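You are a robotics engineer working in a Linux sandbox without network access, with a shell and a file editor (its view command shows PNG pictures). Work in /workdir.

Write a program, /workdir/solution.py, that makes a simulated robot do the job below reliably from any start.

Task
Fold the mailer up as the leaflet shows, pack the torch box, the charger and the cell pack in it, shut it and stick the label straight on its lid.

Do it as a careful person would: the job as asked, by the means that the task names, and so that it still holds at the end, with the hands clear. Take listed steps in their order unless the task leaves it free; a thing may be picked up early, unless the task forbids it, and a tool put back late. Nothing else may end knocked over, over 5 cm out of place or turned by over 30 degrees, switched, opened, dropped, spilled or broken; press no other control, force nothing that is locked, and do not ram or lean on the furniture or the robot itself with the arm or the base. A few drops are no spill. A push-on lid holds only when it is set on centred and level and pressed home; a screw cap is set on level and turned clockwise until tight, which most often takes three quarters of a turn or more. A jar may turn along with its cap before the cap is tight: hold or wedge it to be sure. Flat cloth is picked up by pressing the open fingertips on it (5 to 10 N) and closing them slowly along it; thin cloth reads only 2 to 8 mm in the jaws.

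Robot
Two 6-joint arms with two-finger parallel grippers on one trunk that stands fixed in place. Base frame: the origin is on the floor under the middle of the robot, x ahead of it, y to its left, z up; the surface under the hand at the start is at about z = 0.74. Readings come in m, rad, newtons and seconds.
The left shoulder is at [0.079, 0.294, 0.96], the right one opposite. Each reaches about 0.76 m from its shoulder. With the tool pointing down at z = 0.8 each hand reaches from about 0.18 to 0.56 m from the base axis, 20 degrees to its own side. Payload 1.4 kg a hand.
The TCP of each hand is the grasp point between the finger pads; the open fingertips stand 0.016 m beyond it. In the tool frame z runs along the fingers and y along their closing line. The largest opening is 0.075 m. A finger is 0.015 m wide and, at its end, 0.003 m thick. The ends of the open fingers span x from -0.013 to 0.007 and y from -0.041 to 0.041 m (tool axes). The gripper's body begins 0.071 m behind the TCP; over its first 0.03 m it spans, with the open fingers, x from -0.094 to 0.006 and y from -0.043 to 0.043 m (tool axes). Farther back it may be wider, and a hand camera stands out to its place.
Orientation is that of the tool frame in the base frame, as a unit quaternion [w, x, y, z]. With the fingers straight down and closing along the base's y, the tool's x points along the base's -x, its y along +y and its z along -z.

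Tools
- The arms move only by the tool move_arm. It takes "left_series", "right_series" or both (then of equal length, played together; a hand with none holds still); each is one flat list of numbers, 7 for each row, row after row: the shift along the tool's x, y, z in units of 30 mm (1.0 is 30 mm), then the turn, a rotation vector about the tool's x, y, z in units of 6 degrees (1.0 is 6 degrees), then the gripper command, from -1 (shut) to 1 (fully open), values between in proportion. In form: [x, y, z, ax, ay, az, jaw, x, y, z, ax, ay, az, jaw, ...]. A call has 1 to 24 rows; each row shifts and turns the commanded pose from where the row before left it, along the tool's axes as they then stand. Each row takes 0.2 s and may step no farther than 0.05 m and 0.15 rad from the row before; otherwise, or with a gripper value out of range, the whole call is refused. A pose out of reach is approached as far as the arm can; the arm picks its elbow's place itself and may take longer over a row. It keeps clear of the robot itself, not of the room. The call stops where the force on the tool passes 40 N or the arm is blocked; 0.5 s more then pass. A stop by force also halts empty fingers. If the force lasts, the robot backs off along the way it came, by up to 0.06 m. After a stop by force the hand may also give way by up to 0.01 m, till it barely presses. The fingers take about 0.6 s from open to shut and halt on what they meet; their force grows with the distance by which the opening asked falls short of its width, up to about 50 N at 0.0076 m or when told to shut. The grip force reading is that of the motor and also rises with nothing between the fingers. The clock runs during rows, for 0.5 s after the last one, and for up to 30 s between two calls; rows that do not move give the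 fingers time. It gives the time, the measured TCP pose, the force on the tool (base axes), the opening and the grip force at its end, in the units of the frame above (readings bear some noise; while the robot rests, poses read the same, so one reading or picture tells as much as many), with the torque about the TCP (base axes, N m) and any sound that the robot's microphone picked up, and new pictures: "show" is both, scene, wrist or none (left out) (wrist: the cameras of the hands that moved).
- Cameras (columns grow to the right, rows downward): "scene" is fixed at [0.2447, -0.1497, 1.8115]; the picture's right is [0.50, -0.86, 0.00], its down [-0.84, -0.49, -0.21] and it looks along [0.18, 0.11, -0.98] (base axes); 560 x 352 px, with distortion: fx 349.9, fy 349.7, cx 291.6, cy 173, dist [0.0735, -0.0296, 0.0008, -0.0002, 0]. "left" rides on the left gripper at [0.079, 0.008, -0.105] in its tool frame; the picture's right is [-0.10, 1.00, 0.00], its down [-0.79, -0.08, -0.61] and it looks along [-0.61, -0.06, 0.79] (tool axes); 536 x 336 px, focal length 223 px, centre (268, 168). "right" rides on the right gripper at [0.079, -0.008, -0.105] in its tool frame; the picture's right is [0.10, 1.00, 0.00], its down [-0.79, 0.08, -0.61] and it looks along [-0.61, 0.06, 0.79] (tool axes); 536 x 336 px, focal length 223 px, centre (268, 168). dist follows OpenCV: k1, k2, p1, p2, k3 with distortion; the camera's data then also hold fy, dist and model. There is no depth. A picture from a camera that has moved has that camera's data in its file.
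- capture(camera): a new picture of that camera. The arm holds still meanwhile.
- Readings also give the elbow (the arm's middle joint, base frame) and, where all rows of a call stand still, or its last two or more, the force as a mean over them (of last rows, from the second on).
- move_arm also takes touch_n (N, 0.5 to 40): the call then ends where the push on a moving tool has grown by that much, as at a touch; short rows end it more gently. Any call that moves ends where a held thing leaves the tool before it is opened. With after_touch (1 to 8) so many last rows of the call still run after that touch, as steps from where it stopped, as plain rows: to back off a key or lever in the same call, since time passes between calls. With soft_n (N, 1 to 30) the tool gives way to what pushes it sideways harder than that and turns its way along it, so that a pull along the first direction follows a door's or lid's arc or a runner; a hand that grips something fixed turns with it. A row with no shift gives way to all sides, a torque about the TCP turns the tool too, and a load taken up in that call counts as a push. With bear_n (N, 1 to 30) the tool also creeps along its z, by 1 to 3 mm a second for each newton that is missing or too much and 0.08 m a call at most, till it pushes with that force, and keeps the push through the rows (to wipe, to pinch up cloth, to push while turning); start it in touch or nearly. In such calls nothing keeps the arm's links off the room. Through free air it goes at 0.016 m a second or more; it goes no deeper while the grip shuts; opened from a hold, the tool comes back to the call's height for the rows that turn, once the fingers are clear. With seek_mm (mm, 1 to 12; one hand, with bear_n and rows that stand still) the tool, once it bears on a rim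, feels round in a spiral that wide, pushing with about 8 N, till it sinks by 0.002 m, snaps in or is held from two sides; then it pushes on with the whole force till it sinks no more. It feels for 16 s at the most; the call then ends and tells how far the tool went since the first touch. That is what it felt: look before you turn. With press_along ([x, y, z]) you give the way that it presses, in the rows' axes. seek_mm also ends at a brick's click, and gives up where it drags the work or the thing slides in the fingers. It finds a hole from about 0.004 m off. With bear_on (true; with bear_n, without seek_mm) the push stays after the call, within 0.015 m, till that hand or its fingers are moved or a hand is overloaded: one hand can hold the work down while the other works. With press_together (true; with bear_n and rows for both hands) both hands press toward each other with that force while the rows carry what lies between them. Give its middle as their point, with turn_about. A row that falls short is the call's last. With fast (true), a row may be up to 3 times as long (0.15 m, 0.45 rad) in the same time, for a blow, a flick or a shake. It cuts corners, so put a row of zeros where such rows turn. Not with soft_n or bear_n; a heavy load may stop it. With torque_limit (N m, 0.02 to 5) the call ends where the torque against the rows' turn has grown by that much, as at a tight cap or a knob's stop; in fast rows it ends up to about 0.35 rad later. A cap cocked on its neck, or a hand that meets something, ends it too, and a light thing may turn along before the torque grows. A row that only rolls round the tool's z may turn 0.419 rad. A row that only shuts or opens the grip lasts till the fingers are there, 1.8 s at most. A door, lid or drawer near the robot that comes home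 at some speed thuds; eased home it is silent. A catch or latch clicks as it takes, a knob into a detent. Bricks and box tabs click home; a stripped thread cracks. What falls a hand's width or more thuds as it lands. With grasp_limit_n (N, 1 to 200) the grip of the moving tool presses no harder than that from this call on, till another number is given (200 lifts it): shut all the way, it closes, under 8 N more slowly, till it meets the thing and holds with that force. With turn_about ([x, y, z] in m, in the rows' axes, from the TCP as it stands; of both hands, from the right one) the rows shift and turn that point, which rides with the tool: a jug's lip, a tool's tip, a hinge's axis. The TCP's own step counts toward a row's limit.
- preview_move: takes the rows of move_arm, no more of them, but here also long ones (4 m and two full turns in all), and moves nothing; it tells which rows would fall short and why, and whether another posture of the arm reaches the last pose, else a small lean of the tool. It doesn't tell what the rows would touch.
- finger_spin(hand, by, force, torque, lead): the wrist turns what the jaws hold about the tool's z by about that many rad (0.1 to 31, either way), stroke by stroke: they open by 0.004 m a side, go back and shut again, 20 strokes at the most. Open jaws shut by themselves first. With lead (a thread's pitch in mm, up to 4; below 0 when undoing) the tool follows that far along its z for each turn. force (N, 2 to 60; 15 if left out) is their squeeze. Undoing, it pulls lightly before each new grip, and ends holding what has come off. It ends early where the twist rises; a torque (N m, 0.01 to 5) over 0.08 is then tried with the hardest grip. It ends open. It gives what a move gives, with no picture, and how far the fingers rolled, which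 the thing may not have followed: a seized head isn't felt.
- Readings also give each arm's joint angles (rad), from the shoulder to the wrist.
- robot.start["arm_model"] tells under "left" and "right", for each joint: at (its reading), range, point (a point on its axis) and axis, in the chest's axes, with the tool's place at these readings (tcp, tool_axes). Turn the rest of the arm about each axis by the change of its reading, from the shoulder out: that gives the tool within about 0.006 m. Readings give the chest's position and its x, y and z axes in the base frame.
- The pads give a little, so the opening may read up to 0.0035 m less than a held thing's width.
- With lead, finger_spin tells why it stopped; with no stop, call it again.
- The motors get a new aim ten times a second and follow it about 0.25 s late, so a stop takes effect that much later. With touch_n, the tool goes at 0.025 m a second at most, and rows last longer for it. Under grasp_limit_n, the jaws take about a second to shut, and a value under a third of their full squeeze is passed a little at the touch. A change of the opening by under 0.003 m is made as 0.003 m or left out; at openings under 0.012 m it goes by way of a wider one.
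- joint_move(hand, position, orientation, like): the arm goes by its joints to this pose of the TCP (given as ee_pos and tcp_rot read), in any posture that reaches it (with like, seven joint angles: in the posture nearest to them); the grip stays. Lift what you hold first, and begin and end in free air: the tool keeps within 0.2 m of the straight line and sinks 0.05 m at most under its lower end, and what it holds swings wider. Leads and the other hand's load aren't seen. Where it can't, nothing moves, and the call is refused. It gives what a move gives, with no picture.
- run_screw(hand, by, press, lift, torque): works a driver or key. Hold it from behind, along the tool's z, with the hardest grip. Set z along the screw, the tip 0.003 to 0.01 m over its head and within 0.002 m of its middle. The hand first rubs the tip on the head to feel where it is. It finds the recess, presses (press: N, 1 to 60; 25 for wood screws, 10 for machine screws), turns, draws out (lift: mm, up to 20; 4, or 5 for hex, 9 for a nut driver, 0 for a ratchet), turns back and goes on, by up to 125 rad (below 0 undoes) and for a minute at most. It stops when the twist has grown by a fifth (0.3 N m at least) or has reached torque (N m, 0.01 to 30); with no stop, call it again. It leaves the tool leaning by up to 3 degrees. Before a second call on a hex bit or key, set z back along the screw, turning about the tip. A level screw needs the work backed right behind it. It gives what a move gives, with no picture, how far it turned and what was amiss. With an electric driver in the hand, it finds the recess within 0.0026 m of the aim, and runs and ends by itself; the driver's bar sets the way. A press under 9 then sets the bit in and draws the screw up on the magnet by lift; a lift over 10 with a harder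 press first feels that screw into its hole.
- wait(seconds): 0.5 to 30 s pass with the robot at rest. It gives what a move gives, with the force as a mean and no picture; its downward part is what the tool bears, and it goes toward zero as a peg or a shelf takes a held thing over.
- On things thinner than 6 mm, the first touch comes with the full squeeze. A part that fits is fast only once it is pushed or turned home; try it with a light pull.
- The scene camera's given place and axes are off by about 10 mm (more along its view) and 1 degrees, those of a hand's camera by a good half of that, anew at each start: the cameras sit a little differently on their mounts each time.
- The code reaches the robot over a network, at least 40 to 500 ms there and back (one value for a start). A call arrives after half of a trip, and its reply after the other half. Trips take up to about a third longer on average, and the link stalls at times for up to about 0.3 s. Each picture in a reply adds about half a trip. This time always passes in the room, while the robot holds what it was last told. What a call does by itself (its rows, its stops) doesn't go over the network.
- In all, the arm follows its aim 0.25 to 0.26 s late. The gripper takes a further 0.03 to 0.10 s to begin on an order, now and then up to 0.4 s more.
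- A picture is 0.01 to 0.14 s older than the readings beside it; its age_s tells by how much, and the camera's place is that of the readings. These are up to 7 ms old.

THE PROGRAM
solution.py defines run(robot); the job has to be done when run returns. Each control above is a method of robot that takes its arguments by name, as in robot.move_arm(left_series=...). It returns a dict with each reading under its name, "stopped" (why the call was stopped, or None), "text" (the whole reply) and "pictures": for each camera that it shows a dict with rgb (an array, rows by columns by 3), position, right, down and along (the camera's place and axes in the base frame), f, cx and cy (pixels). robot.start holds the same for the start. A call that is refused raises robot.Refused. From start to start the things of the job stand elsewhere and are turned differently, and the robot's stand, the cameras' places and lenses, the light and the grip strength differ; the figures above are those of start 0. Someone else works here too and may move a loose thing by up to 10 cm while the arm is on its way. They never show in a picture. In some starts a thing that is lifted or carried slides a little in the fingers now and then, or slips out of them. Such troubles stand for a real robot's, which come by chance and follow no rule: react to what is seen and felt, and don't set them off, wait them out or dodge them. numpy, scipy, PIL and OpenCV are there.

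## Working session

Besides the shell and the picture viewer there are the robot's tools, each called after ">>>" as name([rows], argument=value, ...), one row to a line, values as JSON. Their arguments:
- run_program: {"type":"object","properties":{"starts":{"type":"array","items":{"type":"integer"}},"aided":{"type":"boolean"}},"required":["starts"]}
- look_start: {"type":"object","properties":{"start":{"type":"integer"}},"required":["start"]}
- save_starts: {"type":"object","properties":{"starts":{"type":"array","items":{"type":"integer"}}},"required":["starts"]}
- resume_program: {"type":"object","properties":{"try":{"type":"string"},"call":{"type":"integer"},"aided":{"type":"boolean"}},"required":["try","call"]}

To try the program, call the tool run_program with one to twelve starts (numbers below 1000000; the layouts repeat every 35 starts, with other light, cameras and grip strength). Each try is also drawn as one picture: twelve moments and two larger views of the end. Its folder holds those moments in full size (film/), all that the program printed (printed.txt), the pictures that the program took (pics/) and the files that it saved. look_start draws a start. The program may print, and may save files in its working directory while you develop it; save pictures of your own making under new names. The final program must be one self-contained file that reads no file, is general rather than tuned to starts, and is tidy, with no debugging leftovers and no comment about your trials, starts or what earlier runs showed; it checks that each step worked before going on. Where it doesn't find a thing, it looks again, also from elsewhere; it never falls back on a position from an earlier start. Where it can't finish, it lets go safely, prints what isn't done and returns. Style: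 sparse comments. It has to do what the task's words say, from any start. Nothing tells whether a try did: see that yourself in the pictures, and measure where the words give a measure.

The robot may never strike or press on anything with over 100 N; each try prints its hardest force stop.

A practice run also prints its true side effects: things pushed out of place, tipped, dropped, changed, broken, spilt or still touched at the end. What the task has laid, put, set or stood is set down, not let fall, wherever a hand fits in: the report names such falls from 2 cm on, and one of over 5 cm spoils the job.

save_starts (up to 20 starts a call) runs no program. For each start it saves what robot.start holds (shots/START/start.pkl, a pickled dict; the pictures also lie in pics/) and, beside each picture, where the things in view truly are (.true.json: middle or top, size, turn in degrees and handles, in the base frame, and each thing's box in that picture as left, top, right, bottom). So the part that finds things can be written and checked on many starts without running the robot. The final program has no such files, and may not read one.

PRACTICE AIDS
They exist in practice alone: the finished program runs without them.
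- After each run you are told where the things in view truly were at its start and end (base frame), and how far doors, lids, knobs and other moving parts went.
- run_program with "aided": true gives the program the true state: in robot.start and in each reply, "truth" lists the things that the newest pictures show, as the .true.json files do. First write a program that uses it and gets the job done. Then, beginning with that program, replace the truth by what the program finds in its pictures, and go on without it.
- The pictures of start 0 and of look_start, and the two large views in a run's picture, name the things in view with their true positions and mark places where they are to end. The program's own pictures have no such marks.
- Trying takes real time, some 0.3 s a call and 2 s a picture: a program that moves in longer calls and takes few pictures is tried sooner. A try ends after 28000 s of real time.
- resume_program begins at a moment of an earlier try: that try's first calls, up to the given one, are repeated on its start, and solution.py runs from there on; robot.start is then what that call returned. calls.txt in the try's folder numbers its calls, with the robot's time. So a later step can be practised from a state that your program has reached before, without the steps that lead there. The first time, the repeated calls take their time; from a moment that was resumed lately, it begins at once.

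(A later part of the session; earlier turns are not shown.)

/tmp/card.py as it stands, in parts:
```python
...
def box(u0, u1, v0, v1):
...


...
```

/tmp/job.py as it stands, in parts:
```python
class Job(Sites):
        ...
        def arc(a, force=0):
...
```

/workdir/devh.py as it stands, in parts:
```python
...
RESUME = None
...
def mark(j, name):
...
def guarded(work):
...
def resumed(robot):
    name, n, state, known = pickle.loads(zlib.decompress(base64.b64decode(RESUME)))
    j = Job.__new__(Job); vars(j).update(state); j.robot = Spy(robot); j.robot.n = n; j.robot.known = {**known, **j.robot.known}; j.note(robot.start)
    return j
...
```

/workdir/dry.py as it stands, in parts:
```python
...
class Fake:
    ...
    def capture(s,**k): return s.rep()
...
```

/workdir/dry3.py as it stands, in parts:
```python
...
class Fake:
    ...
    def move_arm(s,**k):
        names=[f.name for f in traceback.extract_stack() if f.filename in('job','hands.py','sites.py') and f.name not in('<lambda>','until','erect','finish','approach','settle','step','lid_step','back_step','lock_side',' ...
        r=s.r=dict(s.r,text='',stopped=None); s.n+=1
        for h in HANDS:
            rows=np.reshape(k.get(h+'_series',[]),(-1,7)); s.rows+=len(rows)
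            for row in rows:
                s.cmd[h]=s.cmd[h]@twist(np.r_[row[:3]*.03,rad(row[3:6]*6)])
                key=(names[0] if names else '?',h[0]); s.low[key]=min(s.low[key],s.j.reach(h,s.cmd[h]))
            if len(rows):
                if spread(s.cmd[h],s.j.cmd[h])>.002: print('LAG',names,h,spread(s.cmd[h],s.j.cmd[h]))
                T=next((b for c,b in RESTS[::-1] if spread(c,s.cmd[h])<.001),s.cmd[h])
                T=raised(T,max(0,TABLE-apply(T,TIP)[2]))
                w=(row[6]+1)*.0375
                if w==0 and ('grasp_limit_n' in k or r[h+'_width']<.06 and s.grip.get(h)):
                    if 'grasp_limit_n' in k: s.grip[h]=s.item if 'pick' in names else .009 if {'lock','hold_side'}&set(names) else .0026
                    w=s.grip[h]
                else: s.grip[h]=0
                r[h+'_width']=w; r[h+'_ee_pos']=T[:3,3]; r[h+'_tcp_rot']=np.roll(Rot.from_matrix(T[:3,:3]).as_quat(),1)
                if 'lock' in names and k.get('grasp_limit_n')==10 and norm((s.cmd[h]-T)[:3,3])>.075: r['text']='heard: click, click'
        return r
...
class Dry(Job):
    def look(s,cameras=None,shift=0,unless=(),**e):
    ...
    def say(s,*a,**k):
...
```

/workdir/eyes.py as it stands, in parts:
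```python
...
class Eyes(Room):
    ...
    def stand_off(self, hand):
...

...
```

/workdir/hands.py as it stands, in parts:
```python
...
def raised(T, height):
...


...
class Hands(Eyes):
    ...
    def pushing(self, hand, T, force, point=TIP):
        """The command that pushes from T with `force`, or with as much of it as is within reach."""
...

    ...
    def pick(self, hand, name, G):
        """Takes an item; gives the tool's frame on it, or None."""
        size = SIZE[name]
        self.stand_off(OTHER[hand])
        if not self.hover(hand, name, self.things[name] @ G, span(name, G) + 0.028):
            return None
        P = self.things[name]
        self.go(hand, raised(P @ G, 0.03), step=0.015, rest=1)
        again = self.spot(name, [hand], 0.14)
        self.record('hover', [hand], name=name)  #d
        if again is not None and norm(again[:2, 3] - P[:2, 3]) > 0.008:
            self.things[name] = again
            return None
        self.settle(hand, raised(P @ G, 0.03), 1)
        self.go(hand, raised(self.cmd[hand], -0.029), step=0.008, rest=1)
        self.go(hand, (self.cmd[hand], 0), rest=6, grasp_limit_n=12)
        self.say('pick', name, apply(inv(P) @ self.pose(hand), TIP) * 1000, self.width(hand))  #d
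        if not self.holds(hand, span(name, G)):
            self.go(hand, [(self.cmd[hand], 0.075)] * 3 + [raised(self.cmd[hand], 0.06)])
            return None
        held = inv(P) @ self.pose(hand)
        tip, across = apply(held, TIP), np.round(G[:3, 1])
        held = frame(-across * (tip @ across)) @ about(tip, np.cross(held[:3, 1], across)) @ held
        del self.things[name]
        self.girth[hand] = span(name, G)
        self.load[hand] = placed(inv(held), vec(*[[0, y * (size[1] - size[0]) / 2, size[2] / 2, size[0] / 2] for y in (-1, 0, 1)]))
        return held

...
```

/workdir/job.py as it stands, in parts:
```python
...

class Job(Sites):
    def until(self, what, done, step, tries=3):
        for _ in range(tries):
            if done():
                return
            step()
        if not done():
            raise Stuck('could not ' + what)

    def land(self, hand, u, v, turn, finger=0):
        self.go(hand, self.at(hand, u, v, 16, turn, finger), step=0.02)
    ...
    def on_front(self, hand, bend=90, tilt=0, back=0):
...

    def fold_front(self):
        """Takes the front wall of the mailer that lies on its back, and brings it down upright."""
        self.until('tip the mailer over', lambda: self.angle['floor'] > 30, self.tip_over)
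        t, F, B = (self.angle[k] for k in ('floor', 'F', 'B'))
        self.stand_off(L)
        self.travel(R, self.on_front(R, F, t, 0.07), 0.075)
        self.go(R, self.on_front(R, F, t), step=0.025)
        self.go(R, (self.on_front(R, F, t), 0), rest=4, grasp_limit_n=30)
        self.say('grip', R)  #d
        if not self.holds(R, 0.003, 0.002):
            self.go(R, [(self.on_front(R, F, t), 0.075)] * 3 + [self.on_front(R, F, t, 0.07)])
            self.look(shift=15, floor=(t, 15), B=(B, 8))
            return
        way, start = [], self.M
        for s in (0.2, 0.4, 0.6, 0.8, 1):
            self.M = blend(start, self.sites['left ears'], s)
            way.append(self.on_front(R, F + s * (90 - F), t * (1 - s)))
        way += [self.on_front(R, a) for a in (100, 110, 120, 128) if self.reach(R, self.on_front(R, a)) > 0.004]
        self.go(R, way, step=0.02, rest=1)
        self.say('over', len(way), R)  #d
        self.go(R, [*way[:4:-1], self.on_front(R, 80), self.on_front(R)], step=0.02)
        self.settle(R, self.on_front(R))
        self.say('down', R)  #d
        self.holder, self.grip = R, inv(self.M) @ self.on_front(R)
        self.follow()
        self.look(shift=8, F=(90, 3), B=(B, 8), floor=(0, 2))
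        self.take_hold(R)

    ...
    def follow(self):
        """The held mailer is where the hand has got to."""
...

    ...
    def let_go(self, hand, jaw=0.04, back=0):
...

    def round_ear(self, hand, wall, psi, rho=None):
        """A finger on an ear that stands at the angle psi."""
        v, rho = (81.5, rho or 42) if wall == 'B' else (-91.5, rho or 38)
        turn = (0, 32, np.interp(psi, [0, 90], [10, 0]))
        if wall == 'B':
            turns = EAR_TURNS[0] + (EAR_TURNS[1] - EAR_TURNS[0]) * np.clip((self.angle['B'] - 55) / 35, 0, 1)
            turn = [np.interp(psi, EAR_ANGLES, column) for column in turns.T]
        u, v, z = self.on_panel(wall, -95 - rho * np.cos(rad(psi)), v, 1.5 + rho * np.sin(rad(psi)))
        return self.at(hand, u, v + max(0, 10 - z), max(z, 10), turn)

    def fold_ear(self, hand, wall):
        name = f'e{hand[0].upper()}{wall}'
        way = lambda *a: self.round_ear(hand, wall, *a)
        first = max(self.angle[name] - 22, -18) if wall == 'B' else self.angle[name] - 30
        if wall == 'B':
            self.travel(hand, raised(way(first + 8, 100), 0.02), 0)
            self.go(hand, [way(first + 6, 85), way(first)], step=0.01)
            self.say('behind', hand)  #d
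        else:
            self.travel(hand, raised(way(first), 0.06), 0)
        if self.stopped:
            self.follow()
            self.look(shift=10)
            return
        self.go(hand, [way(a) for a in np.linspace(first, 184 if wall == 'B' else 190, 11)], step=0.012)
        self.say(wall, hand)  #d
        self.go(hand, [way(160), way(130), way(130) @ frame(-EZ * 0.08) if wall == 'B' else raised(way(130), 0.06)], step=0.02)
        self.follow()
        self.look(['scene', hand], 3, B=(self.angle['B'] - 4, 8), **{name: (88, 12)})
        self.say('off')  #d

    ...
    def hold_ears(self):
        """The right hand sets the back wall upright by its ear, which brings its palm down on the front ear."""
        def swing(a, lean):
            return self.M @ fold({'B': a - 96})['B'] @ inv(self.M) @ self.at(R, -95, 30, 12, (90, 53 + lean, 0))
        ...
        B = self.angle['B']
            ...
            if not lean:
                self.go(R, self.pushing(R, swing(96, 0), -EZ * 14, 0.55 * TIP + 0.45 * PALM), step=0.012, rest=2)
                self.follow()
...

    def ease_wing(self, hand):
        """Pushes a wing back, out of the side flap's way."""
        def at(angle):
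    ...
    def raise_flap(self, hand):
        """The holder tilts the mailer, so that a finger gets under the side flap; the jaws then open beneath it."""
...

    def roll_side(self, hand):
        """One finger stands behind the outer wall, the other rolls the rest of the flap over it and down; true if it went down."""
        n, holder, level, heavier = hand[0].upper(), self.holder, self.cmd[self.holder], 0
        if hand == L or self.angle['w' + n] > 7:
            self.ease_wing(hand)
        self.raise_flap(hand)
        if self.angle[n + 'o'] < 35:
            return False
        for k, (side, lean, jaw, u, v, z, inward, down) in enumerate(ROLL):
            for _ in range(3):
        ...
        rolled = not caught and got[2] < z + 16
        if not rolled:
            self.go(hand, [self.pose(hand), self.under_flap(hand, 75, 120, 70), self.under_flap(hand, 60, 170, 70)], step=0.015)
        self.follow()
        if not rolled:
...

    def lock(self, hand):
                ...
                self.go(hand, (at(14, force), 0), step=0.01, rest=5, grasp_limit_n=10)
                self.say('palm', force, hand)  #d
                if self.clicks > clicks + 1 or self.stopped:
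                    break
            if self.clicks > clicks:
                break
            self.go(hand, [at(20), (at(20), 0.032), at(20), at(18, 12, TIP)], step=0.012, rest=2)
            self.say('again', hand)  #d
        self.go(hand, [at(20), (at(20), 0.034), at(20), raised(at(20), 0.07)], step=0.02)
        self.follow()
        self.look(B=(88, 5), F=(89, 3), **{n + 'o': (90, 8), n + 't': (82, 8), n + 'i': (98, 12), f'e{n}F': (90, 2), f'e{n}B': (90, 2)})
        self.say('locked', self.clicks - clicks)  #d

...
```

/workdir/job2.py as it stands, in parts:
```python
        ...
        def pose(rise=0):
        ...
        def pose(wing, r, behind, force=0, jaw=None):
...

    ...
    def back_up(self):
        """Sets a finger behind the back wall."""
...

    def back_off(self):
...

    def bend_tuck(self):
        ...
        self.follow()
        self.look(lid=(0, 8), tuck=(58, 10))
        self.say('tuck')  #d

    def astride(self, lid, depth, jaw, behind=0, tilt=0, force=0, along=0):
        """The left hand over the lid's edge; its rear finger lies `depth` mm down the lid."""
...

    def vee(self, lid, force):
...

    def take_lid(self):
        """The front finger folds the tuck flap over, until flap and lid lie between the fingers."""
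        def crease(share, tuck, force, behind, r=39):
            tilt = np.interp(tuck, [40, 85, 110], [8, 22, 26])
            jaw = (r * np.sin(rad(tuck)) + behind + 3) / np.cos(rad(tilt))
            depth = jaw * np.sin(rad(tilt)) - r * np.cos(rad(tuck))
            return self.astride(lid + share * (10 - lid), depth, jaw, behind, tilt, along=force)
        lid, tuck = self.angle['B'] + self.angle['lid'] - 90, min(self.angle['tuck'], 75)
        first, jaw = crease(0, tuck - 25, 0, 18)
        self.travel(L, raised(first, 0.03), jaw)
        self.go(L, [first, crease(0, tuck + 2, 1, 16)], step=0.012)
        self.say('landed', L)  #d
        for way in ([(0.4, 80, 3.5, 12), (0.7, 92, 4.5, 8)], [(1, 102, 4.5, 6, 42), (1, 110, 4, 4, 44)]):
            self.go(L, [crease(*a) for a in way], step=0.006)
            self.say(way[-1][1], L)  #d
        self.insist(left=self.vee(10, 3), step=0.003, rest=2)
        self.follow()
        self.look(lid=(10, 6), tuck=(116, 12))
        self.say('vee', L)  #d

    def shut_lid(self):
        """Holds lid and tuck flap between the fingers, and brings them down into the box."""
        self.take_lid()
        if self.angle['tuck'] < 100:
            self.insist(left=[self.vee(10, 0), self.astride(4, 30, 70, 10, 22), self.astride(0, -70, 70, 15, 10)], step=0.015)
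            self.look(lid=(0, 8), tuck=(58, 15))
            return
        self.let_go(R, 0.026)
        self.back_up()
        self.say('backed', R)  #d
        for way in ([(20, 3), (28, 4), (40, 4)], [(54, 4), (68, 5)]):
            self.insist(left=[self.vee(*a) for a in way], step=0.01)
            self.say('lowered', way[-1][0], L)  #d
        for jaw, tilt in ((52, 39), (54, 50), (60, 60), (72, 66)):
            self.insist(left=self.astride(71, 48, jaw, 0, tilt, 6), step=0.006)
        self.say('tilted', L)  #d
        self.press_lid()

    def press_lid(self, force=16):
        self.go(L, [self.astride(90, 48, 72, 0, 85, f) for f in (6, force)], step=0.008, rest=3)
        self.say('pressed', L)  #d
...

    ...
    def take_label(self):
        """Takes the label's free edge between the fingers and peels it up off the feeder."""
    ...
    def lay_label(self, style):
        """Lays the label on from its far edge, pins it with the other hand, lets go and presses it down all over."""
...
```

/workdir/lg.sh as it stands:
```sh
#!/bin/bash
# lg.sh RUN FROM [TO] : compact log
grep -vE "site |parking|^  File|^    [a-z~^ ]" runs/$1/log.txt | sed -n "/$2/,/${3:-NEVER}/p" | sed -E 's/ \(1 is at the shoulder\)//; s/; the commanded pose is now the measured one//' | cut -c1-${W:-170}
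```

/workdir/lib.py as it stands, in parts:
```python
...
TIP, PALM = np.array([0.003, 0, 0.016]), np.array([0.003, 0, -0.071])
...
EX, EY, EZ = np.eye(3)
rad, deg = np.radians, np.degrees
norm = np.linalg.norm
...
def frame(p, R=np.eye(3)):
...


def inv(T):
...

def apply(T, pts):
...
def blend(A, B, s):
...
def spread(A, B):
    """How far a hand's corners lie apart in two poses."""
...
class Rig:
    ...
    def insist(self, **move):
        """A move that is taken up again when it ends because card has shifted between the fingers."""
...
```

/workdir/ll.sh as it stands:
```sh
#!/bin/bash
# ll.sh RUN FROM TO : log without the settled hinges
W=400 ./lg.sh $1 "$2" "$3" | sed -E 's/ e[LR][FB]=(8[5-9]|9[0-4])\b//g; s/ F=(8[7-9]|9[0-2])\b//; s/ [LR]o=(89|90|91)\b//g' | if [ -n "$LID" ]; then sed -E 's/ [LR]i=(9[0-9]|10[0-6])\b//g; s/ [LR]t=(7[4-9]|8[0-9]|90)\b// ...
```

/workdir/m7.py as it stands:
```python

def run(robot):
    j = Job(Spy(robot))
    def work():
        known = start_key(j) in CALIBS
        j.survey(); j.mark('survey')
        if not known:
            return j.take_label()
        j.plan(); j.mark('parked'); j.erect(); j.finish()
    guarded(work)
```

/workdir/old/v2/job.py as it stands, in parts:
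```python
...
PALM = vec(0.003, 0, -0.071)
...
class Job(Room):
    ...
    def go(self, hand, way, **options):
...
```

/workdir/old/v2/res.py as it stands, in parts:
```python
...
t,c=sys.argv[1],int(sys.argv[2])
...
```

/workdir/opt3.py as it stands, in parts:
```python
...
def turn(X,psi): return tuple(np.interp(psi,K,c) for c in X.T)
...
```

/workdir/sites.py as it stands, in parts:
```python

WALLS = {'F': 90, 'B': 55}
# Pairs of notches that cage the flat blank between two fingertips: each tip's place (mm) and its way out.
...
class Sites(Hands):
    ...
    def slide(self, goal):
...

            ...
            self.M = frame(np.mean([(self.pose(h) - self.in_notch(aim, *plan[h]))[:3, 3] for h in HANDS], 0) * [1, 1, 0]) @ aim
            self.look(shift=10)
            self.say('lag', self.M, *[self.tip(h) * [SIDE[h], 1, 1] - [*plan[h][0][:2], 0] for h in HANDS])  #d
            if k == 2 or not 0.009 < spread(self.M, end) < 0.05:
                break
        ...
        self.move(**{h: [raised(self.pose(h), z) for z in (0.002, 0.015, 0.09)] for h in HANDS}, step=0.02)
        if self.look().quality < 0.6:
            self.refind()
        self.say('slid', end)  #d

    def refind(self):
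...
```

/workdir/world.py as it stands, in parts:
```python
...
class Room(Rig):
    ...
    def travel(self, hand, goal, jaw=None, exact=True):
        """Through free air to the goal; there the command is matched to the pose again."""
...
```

```bash
cd /workdir && for s in 9 12 10 2 21 7 17 11 6; do echo -n "$s: "; W=400 ./lg.sh 105_start$s "== ears" "== upright" | grep -E "ear held|swung|palm" | tail -3 | sed -E 's/ \([0-9]+ -?[0-9]+ -?[0-9]+\)$//; s/ w[LR]=-?[0-9]+//g; s/ e[LR][FB]=[0-9]+//g; s/^#[0-9]+ //; s/ w[0-9.]+ \|//; s/ear held [0-9]+ r /H /; s/(swung|palm) r //; s/floorz/fz/; s/lean //; s/ F -?[0-9]+ -?[0-9]+ / f/' | tr '\n' ';'; echo; done; sed -n '/def hold_ears/,/def ease/p' old/v7/job.py | grep -n pushing
```

```text
9: H 3 fz 1 tip 95 49 31 f1 F=88 B=47;52 fz 3 tip 94 29 11 f5 F=90 B=92;51 fz 3 tip 92 28 9 f14 F=90 B=92;
12: H 0 fz 2 tip 95 50 31 f-1 F=87 B=45;52 fz 6 tip 93 28 13 f9 F=90 B=92 floor=2;52 fz 6 tip 94 30 12 f19 F=91 B=92 floor=2;
10: H -2 fz 3 tip 96 50 28 f-0 F=88 B=42;51 fz 6 tip 95 28 12 f11 F=90 B=91 floor=2;50 fz 7 tip 93 31 10 f18 F=91 B=91 floor=2;
2: H 3 fz 0 tip 96 50 29 f-1 F=90 B=47;52 fz 3 tip 95 31 13 f5 F=91 B=92 floor=2;52 fz 3 tip 93 30 11 f15 F=91 B=92;
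21: H 10 fz 3 tip 94 44 28 f-0 F=87 B=55;52 fz 7 tip 93 29 14 f13 F=91 B=90 floor=2;51 fz 7 tip 95 30 12 f17 F=91 B=90 floor=2;
7: H 2 fz 1 tip 95 49 31 f1 F=88 B=46;51 fz 5 tip 94 29 12 f15 F=90 B=92 floor=2;51 fz 5 tip 94 27 9 f18 =;
17: H -2 fz 1 tip 96 48 27 f0 F=89 B=43;51 fz 7 tip 94 33 13 f15 F=89 B=92 floor=3;51 fz 8 tip 95 32 12 f23 F=89 B=92 floor=3;
11: H 5 fz 1 tip 93 48 31 f1 F=88 B=50;51 fz 3 tip 93 30 14 f6 F=90 B=92;51 fz 3 tip 93 26 10 f12 F=90 B=92;
6: H 2 fz 2 tip 94 50 31 f0 F=87 B=46;52 fz 5 tip 91 32 15 f12 F=88 B=91;52 fz 5 tip 91 30 13 f18 F=88 B=91;
14:                self.go(R, self.pushing(R, swing(B + s * (90 + over - B)), -EZ * ff * s), step=0.01, turn=0.08)
16:            self.go(R, self.pushing(R, swing(90 + over), -EZ * 14, 0.55 * TIP + 0.45 * PALM), step=0.012, rest=2)
56:                brace = self.pushing(holder, level, -self.M[:3, 0] * SIDE[hand] * inward)
```

```bash
cd /workdir && python - <<'E'
import re
def sub(f,a,b):
    s=open(f).read(); assert s.count(a)==1,(f,a,s.count(a)); open(f,'w').write(s.replace(a,b))
s=open('job2.py').read()
i,k=s.index('    def take_lid(self):'),s.index('    def press_lid(self')
s=s[:i]+'''    def take_lid(self):
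        """The front finger folds the tuck flap over, until flap and lid lie between the fingers; true if they do.

        The lid meanwhile leans on the right hand by its wing."""
        def crease(lid, tuck, force, behind, r=47):
            tilt = np.interp(tuck, [40, 85, 110], [8, 22, 26])
            jaw = (r * np.sin(rad(tuck)) + behind + 3) / np.cos(rad(tilt))
            return self.astride(lid, jaw * np.sin(rad(tilt)) - r * np.cos(rad(tuck)), jaw, behind, tilt, along=force)
        lid, tuck = min(self.angle['B'] + self.angle['lid'] - 90, PROPPED), min(self.angle['tuck'], 70)
        first, jaw = crease(lid, tuck - 25, 0, 18)
        self.travel(L, raised(first, 0.03), jaw)
        self.go(L, [first, crease(lid, tuck - 3, 0, 16), crease((lid + PROPPED) / 2, tuck + 2, 1, 16), crease(PROPPED, tuck + 6, 1.5, 16)], step=0.01)
        self.say('landed', L)  #d
        for way in ([(82, 3.5, 13), (93, 4.5, 10)], [(103, 4.5, 7, 46), (111, 4, 4, 45)]):
            self.go(L, [crease(PROPPED, *a) for a in way], step=0.006)
            self.say(way[-1][0], L)  #d
        self.insist(left=[self.vee(PROPPED, 3), self.vee(PROPPED - 7, 3)], step=0.004, rest=2)
        _, ahead, high = apply(inv(self.M) @ self.pose(L), TIP) - apply(inv(self.M) @ self.vee(PROPPED - 7, 0)[0], TIP)
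        self.follow()
        self.look(lid=(PROPPED - 7, 6), tuck=(116, 12))  #d
        self.say('vee', ahead, high, L)  #d
        return abs(ahead) < 0.02 and high < 0.024

    def shut_lid(self):
        """Holds lid and tuck flap between the fingers, and brings them down into the box."""
        if not self.take_lid():
            self.insist(left=[self.vee(12, 0), self.astride(10, 30, 70, 10, 22), self.astride(6, -70, 70, 15, 10)], step=0.015)
            self.look(lid=(8, 8), tuck=(60, 15))
            return
        self.let_go(R, 0.026)
        self.back_up()
        self.say('backed', R)  #d
        for way in ([(20, 3), (28, 4), (40, 4)], [(54, 4), (68, 5)]):
            self.insist(left=[self.vee(*a) for a in way], step=0.01)
            self.say('lowered', way[-1][0], L)  #d
        for jaw, tilt in ((52, 39), (54, 50), (60, 60), (72, 66)):
            self.insist(left=self.astride(71, 48, jaw, 0, tilt, 6), step=0.006)
        self.say('tilted', L)  #d
        self.press_lid()

'''+s[k:]
s=s.replace("""        self.look(lid=(0, 8), tuck=(58, 10))
        self.say('tuck')  #d""","""        self.look(lid=(0, 8), tuck=(58, 10))
        self.mark('tuck')  #d""")
open('job2.py','w').write(s)
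sub('job.py',"\n\nclass Job(Sites):","PROPPED = 19\n\n\nclass Job(Sites):")
# ears
sub('job.py',"v, rho = (81.5, rho or 42) if wall == 'B' else (-91.5, rho or 38)","v, rho = (np.interp(psi, [30, 110], [87, 80]), rho or 42) if wall == 'B' else (-91.5, rho or 38)")
sub('job.py',"return self.at(hand, u, v + max(0, 10 - z), max(z, 10), turn)","return self.at(hand, u, v + max(0, 15 - z), max(z, 15), turn)")
sub('job.py',"""        if self.stopped:
            self.follow()
            self.look(shift=10)
            return
        self.go(hand, [way(a) for a in np.linspace(first, 184 if wall == 'B' else 190, 11)], step=0.012)
""","""        arc = np.linspace(first, 184 if wall == 'B' else 190, 11)
        for part in (arc[:5], arc[5:]):
            if self.stopped or spread(self.pose(hand), self.cmd[hand]) > 0.028:
                self.say('blocked', hand)  #d
                self.go(hand, [self.pose(hand), self.pose(hand) @ frame(-EZ * 0.08)], step=0.02)
                self.follow()
                self.look(shift=10, B=(self.angle['B'], 10), **{name: (self.angle[name], 15)})
                return
            self.go(hand, [way(a) for a in part], step=0.012)
            self.say('arc', spread(self.pose(hand), self.cmd[hand]), hand)  #d
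""")
sub('job.py',"        self.say(wall, hand)  #d\n","")
sub('job.py',"""            self.M = blend(start, self.sites['left ears'], s)
            way.append(self.on_front(R, F + s * (90 - F), t * (1 - s)))""","""            self.M = blend(start, self.sites['left ears'], s * s)
            way.append(self.on_front(R, F + s * (90 - F), t * (1 - s) ** 1.7))""")
sub('sites.py',"WALLS = {'F': 90, 'B': 55}","WALLS = {'F': 90, 'B': 42}")
# roll and lock
sub('job.py',"""    def roll_side(self, hand):""","""    def bear(self, force):
        \"\"\"The right hand bears on the ears, with a grip that lets them turn.\"\"\"
        self.go(R, self.pushing(R, self.pose(R), -EZ * force, ON_EARS), step=0.012, rest=3, grasp_limit_n=14)
        return apply(self.pose(R), ON_EARS)[2]

    def ease_walls(self):
        \"\"\"Lets the front and back walls lean out a little: the side wall's top only just fits between them.\"\"\"
        low = self.bear(14)
        self.say('borne', R)  #d
        for force in (3, 1, 0, -1):
            high = self.bear(force)
            self.say('ease', high - low, R)  #d
            if high > low + 0.0022:
                break

    def roll_side(self, hand):""")
sub('job.py',"""        n, holder, level, heavier = hand[0].upper(), self.holder, self.cmd[self.holder], 0
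        if hand == L or self.angle['w' + n] > 7:
            self.ease_wing(hand)
        self.raise_flap(hand)
        if self.angle[n + 'o'] < 35:
            return False
""","""        n, holder, heavier = hand[0].upper(), self.holder, 0
        if hand == L or self.angle['w' + n] > 7:
            self.ease_wing(hand)
        self.raise_flap(hand)
        if self.angle[n + 'o'] < 35:
            return False
        if hand == L:
            self.ease_walls()
        level = self.cmd[holder]
""")
sub('job.py',"""        if not rolled:
            self.go(hand, [self.pose(hand), self.under_flap""","""        if not rolled:
            self.go(holder, (level, 0), grasp_limit_n=40)
            self.go(hand, [self.pose(hand), self.under_flap""")
sub('job.py',"""                self.say('palm', force, hand)  #d
                if self.clicks > clicks + 1 or self.stopped:
                    break
            if self.clicks > clicks:
                break
""","""                self.say('palm', force, hand)  #d
                if self.clicks > clicks + 1 or self.stopped:
                    break
                if hand == L and force == 16:
                    self.bear(12)
            if self.clicks > clicks:
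                break
            if hand == L:
                self.ease_walls()
""")
sub('job.py',"""        self.go(hand, [at(20), (at(20), 0.034), at(20), raised(at(20), 0.07)], step=0.02)
""","""        self.go(hand, [at(20), (at(20), 0.034), at(20), raised(at(20), 0.07)], step=0.02)
        if hand == L and self.clicks == clicks:
            self.go(R, (self.cmd[R], 0), grasp_limit_n=40)
""")
sub('job.py',"self.pushing(R, swing(96, 0), -EZ * 14, 0.55 * TIP + 0.45 * PALM)","self.pushing(R, swing(96, 0), -EZ * 14, ON_EARS)")
sub('job.py',"PROPPED = 19\n","ON_EARS = 0.55 * TIP + 0.45 * PALM\nPROPPED = 19\n")
sub('hands.py',"norm(again[:2, 3] - P[:2, 3]) > 0.008:","norm(again[:2, 3] - P[:2, 3]) > 0.02:")
sub('sites.py',"""            self.look(shift=10)
            self.say('lag'""","""            lost = self.look(shift=10).quality < 0.45
            self.say('lag'""")
sub('sites.py',"if k == 2 or not 0.009","if lost or k == 2 or not 0.009")
sub('sites.py',"        if self.look().quality < 0.6:\n            self.refind()\n        self.say('slid'","        if lost or self.look().quality < 0.6:\n            self.refind()\n        self.say('slid'")
# multi-resume
sub('devh.py',"""    name, n, state, known = pickle.loads(zlib.decompress(base64.b64decode(RESUME)))
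""","""    cks = [pickle.loads(zlib.decompress(base64.b64decode(r))) for r in RESUME]
    where = robot.capture(camera='scene')['pictures']['scene']['position']
    name, n, state, known = min(cks, key=lambda c: norm(np.array(c[2]['key'][:3]) - where)); n += 1
""")
open('res.py','w').write('''# res.py TRY NAME [TRY NAME ...] -> resume.py holds the checkpoints; prints the call numbers
import sys,pickle,base64,zlib
out=[]
for t,n in zip(sys.argv[1::2],sys.argv[2::2]):
    raw=open(f'runs/{t}/ck_{n}.pkl','rb').read(); print(t,'call',pickle.loads(raw)[1]); out.append(base64.b64encode(zlib.compress(raw)))
open('resume.py','w').write('\\nRESUME = %r\\n'%out)
''')
open('m7.py','w').write('''
def run(robot):
    j = resumed(robot)
    def work():
        j.until('shut the lid', lambda: j.angle['lid'] > 84, j.lid_step, 7)
        j.back_off()
        j.stand_off(L)
        j.mark('shut')
        j.look()
        j.lay_label(j.take_label())
        j.stand_off(R)
        j.look()
        j.mark('label')
    guarded(work)
''')
E
python dry3.py 1 2 10 2>&1 | tail -20 | cut -c1-150; python res.py 105_start10 packed 105_start12 packed 105_start2 packed; ./b.sh resume.py m7.py
```

```text
1 label ((-1, 0), 45, 88) 31 {'fold_ear.r': -12} calls 283 rows 2654 cpu 23
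2 ROUTE l 3 ['tip_over'] label ((-1, 10), 35, 88) 33 {} calls 293 rows 2822 cpu 24
10 label ((-1, 0), 35, 88) 32 {} calls 283 rows 2653 cpu 18
105_start10 call 357
105_start12 call 375
105_start2 call 424
built
```

>>> resume_program(try="105_start10", call=357, aided=true)

```text
start 10: the program ran to its end; ended at 822 s after 97 calls; force stops 0; side effects: sp mailer right side is still touched; sp mailer right inner is still touched; sp mailer front is still touched; picture: runs/106_start10/film.png
truly, at the start (base frame, m): mailer middle [0.285, 0.095, 0.741], turned -91.0 degrees; torch box middle [0.4, 0.493, 0.753], turned 12.0 degrees; mailer inside top [0.289, 0.095, 0.743], turned -91.0 degrees; charger middle [0.52, 0.38, 0.751], turned -40.0 degrees; cell pack middle [0.265, -0.315, 0.752], turned 119.0 degrees; label middle [0.544, -0.272, 0.815], turned -62.0 degrees; mailer right wall top middle [0.282, -0.07, 0.741], turned to 0.0 degrees (shut 90.0, open 0.0); mailer right inner wall middle [0.282, -0.104, 0.741], turned to 0.0 degrees (shut 90.0, open 0.0); mailer right outer wall middle [0.283, -0.035, 0.741], turned to 0.0 degrees (shut 90.0, open 0.0); mailer right back ear middle [0.375, -0.029, 0.741], turned to 0.0 degrees (shut 90.0, open 0.0); mailer right front ear middle [0.191, -0.025, 0.741], turned to -0.0 degrees (shut 90.0, open 0.0); mailer right lid wing middle [0.469, -0.019, 0.741], turned to 0.0 degrees (shut 90.0, open 0.0); mailer back wall middle [0.379, 0.093, 0.741], turned to -0.0 degrees (shut 90.0, open 0.0); mailer left outer wall middle [0.288, 0.225, 0.741], turned to 0.0 degrees (shut 90.0, open 0.0); mailer left wall top middle [0.289, 0.26, 0.741], turned to 0.0 degrees (shut 90.0, open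 0.0); mailer left front ear middle [0.196, 0.219, 0.741], turned to -0.0 degrees (shut 90.0, open 0.0)
truly, at the end (base frame, m): mailer middle [0.418, 0.009, 0.741], turned -91.0 degrees; torch box middle [0.422, 0.063, 0.756], turned -98.0 degrees; mailer inside top [0.422, 0.009, 0.743], turned -91.0 degrees; charger middle [0.426, 0.017, 0.754], turned -92.0 degrees; cell pack middle [0.424, -0.025, 0.755], turned -90.0 degrees; label middle [0.544, -0.272, 0.815], turned -62.0 degrees; mailer right front ear middle [0.382, -0.085, 0.772], turned to 89.6 degrees (shut 90.0, open 0.0); mailer right wall top middle [0.416, -0.086, 0.805], turned to 81.7 degrees (shut 90.0, open 0.0); mailer right outer wall middle [0.416, -0.089, 0.773], turned to 89.7 degrees (shut 90.0, open 0.0); mailer tuck flap middle [0.466, 0.008, 0.941], turned to 56.6 degrees (shut 90.0, open 0.0); mailer front wall middle [0.356, 0.011, 0.773], turned to 89.3 degrees (shut 90.0, open 0.0); mailer right lid wing middle [0.458, -0.077, 0.867], turned to 94.7 degrees (shut 90.0, open 0.0); mailer back wall middle [0.479, 0.008, 0.773], turned to 90.4 degrees (shut 90.0, open 0.0); mailer lid middle [0.484, 0.008, 0.864], turned to -4.6 degrees (shut 90.0, open 0.0); mailer left lid wing middle [0.462, 0.093, 0.867], turned to 94.5 degrees (shut 90.0, open 0.0); mailer left inner wall middle [0.42, 0.101, 0.775], turned to 98.7 degrees (shut 90.0, open 0.0)
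truly, parts that move: mailer right wall top turns from 90 (shut) to 0 (open) degrees: 0 at the start, 0 to 99.2 on the way, 81.7 at the end; mailer right inner wall turns from 90 (shut) to 0 (open) degrees: 0 at the start, 0 to 109.9 on the way, 98.6 at the end; mailer right outer wall turns from 90 (shut) to 0 (open) degrees: 0 at the start, 0 to 90.4 on the way, 89.7 at the end; mailer right back ear turns from 90 (shut) to 0 (open) degrees: 0 at the start, -1.2 to 172 on the way, 89.6 at the end; mailer right front ear turns from 90 (shut) to 0 (open) degrees: -0 at the start, -0 to 171.9 on the way, 89.6 at the end; mailer right lid wing turns from 90 (shut) to 0 (open) degrees: 0 at the start, -0.2 to 172 on the way, 94.7 at the end; mailer back wall turns from 90 (shut) to 0 (open) degrees: -0 at the start, -0 to 135.9 on the way, 90.4 at the end; mailer left outer wall turns from 90 (shut) to 0 (open) degrees: 0 at the start, 0 to 90.4 on the way, 89.6 at the end
ENDED Stuck('could not shut the lid')
```

```bash
cd /workdir; cat dry3.py; ls runs | tail -2
```

```text
# kinematic dry run of the whole job on the layouts: python dry3.py 1 2 3
exec(open('tp.py').read().split("if __name__")[0])
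exec(compile(open('job.py').read()+open('job2.py').read(),'job','exec'))
import traceback, collections
RESTS=[]; _forcing=forcing
def forcing(hand,T,force,point):
    C=_forcing(hand,T,force,point); base=next((r for c,r in RESTS[::-1] if np.allclose(c,T,atol=1e-6)),T); RESTS.append((C,base)); del RESTS[:-60]; return C
class Fake:
    truth={}
    def __init__(s,st):
        s.start=st; s.r=dict(st); s.low=collections.defaultdict(lambda:1); s.n=0; s.rows=0
        s.cmd={h:frame(st[h+'_ee_pos'],Rot.from_quat(np.roll(st[h+'_tcp_rot'],-1)).as_matrix()) for h in HANDS}
    def move_arm(s,**k):
        names=[f.name for f in traceback.extract_stack() if f.filename in('job','hands.py','sites.py') and f.name not in('<lambda>','until','erect','finish','approach','settle','step','lid_step','back_step','lock_side','fold_ears')]
        r=s.r=dict(s.r,text='',stopped=None); s.n+=1
        for h in HANDS:
            rows=np.reshape(k.get(h+'_series',[]),(-1,7)); s.rows+=len(rows)
            for row in rows:
                s.cmd[h]=s.cmd[h]@twist(np.r_[row[:3]*.03,rad(row[3:6]*6)])
                key=(names[0] if names else '?',h[0]); s.low[key]=min(s.low[key],s.j.reach(h,s.cmd[h]))
            if len(rows):
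                if spread(s.cmd[h],s.j.cmd[h])>.002: print('LAG',names,h,spread(s.cmd[h],s.j.cmd[h]))
                T=next((b for c,b in RESTS[::-1] if spread(c,s.cmd[h])<.001),s.cmd[h])
                T=raised(T,max(0,TABLE-apply(T,TIP)[2]))
                w=(row[6]+1)*.0375
                if w==0 and ('grasp_limit_n' in k or r[h+'_width']<.06 and s.grip.get(h)):
                    if 'grasp_limit_n' in k: s.grip[h]=s.item if 'pick' in names else .009 if {'lock','hold_side'}&set(names) else .0026
                    w=s.grip[h]
                else: s.grip[h]=0
                r[h+'_width']=w; r[h+'_ee_pos']=T[:3,3]; r[h+'_tcp_rot']=np.roll(Rot.from_matrix(T[:3,:3]).as_quat(),1)
                if 'lock' in names and k.get('grasp_limit_n')==10 and norm((s.cmd[h]-T)[:3,3])>.075: r['text']='heard: click, click'
        return r
    grip={}
    def wait(s,**k): return s.r
class Dry(Job):
    def look(s,cameras=None,shift=0,unless=(),**e):
        s.angle.update({k:v[0] for k,v in e.items()}); return type('F',(),dict(quality=1))
    def find(s,n): return s.things[n]
    def spot(s,n,*a): return s.things[n]
    def pick(s,h,n,G): s.robot.item=span(n,G); return Job.pick(s,h,n,G)
    def say(s,*a,**k):
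        if a[0]=='ROUTE': print('ROUTE',a[1][0],'%.0f'%(a[2]*1000),[f.name for f in traceback.extract_stack() if f.filename=='job'][-1:],end=' ')
        if a[0]=='label': print('label',a[1:4],'%.0f'%(a[4]*1000),end=' ')
    variant=(6,3,40)
    hinge_z=mark=record=true_place=off=label_state=lambda *a,**k:None
if __name__=='__main__':
  for i in map(int,sys.argv[1:]):
    k=setup(i); j=Dry(Fake(k.robot.start)); j.robot.j=j; t=time.process_time()
    for a in 'foot things M angle wall level bare'.split(): setattr(j,a,getattr(k,a))
    print(i,end=' ')
    try:
        for h in HANDS: j.stand_off(h)
        j.prepare(); j.erect(); j.finish()
    except Stuck as e: print('STUCK',e,end=' ')
    print({'%s.%s'%k:round(v*1000) for k,v in j.robot.low.items() if v<.003},'calls',j.robot.n,'rows',j.robot.rows,'cpu %.0f'%(time.process_time()-t),flush=True)
105_start9
106_start10
```

```bash
cd /workdir; LID=1 C=140 ./ll.sh 106_start10 "#" | sed -E 's/ \([0-9]+ -?[0-9]+ -?[0-9]+\)$//' | tail -42; grep "^==" runs/106_start10/log.txt
```

```text
#378 wing | wL=-2 wR=48
#381 70 r tip 97 50 135 F 1 3 -1 w47.1 | wR=80
#382 115 r tip 64 40 137 F 2 1 -0 w48.3 | wR=118
#383 135 r tip 57 47 138 F 1 -2 0 w33.8 | wR=134
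#384 175 r tip 55 59 138 F 1 -2 1 w6.9 | wL=-2 wR=172
   look #388 q0.77/206 dM -1 -0 0.1
#388 wing | wL=-2 wR=95
#392 hold r tip 95 -28 40 F -0 0 0 w9.0 | =
   look #399 q0.73/239 dM -0 -2 0.4
#401 grip l tip -125 64 147 F -0 -1 1 w2.1 | wL=-2 wR=95
#403 bent l tip -107 35 148 F -2 -4 0 w2.1 | lid=-2 wL=55 wR=95
   look #407 q0.75/208 dM -1 -2 0.0
#407 wing | wL=48 wR=95
#409 70 l tip -99 54 136 F -1 1 -0 w48.1 | wL=76 wR=95
#410 115 l tip -64 43 137 F -2 2 0 w48.3 | wL=119 wR=95
#411 135 l tip -57 48 138 F -3 -1 0 w36.3 | wL=132 wR=95
#412 175 l tip -56 62 139 F -1 -3 1 w6.2 | wL=172 wR=95
   look #416 q0.83/207 dM 0 -2 -0.5
#416 wing | wL=95 wR=95
   look #421 q0.80/187 dM 1 -2 -0.3
#423 grip l tip -11 65 212 F -1 -1 0 w2.3 | wL=95 wR=95
#424 turned 5 l tip -13 103 172 F -0 -3 4 w2.3 | B=84 lid=-23 tuck=112 wL=95 wR=95
   look #429 q0.81/185 dM 1 -2 0.2 tuck-4
#429 tuck | tuck=57 wL=95 wR=95
== tuck #429 t=778 real=1823 cpu=11
#432 landed l tip 4 19 190 F -0 1 2 w61.4 | tuck=63 wL=95 wR=95
#433 93 l tip 10 38 180 F -1 -1 7 w64.4 | lid=-4 tuck=57 wL=94 wR=95
#434 111 l tip 14 47 179 F -0 -3 9 w54.7 | lid=-6 tuck=57 wL=94 wR=95
   look #438 q0.45/72 dM 0 -1 -0.8 lid+11 tuck+62
   OVERRIDE lid tuck M
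#438 vee 0.01878 0.03907 l tip 21 45 184 F 0 -0 9 w49.9 | lid=-5 tuck=54 wL=94 wR=95
   look #442 q0.68/147 dM -0 -1 0.1 lid+7 tuck-5 wL-5
#444 landed l tip 4 18 190 F 1 2 2 w58.9 | tuck=66 wL=94 wR=95
#445 93 l tip 10 38 179 F -1 -3 7 w66.9 | lid=-6 tuck=57 wL=94 wR=95
#446 111 l tip 16 46 179 F 0 -2 7 w54.3 | =
   look #450 q0.57/92 dM -0 -0 -0.9 B-4 lid+11 tuck+61 wL-5
   OVERRIDE lid tuck M
#450 vee 0.01869 0.03911 l tip 21 46 184 F -1 -1 10 w50.1 | lid=-5 tuck=54 wL=94 wR=95
   look #454 q0.75/166 dM 1 -4 -0.3 B-4 lid+8 tuck-4 wL-5
Traceback (most recent call last):
<run_path>.Stuck: could not shut the lid

== tuck #429 t=778 real=1823 cpu=11
```

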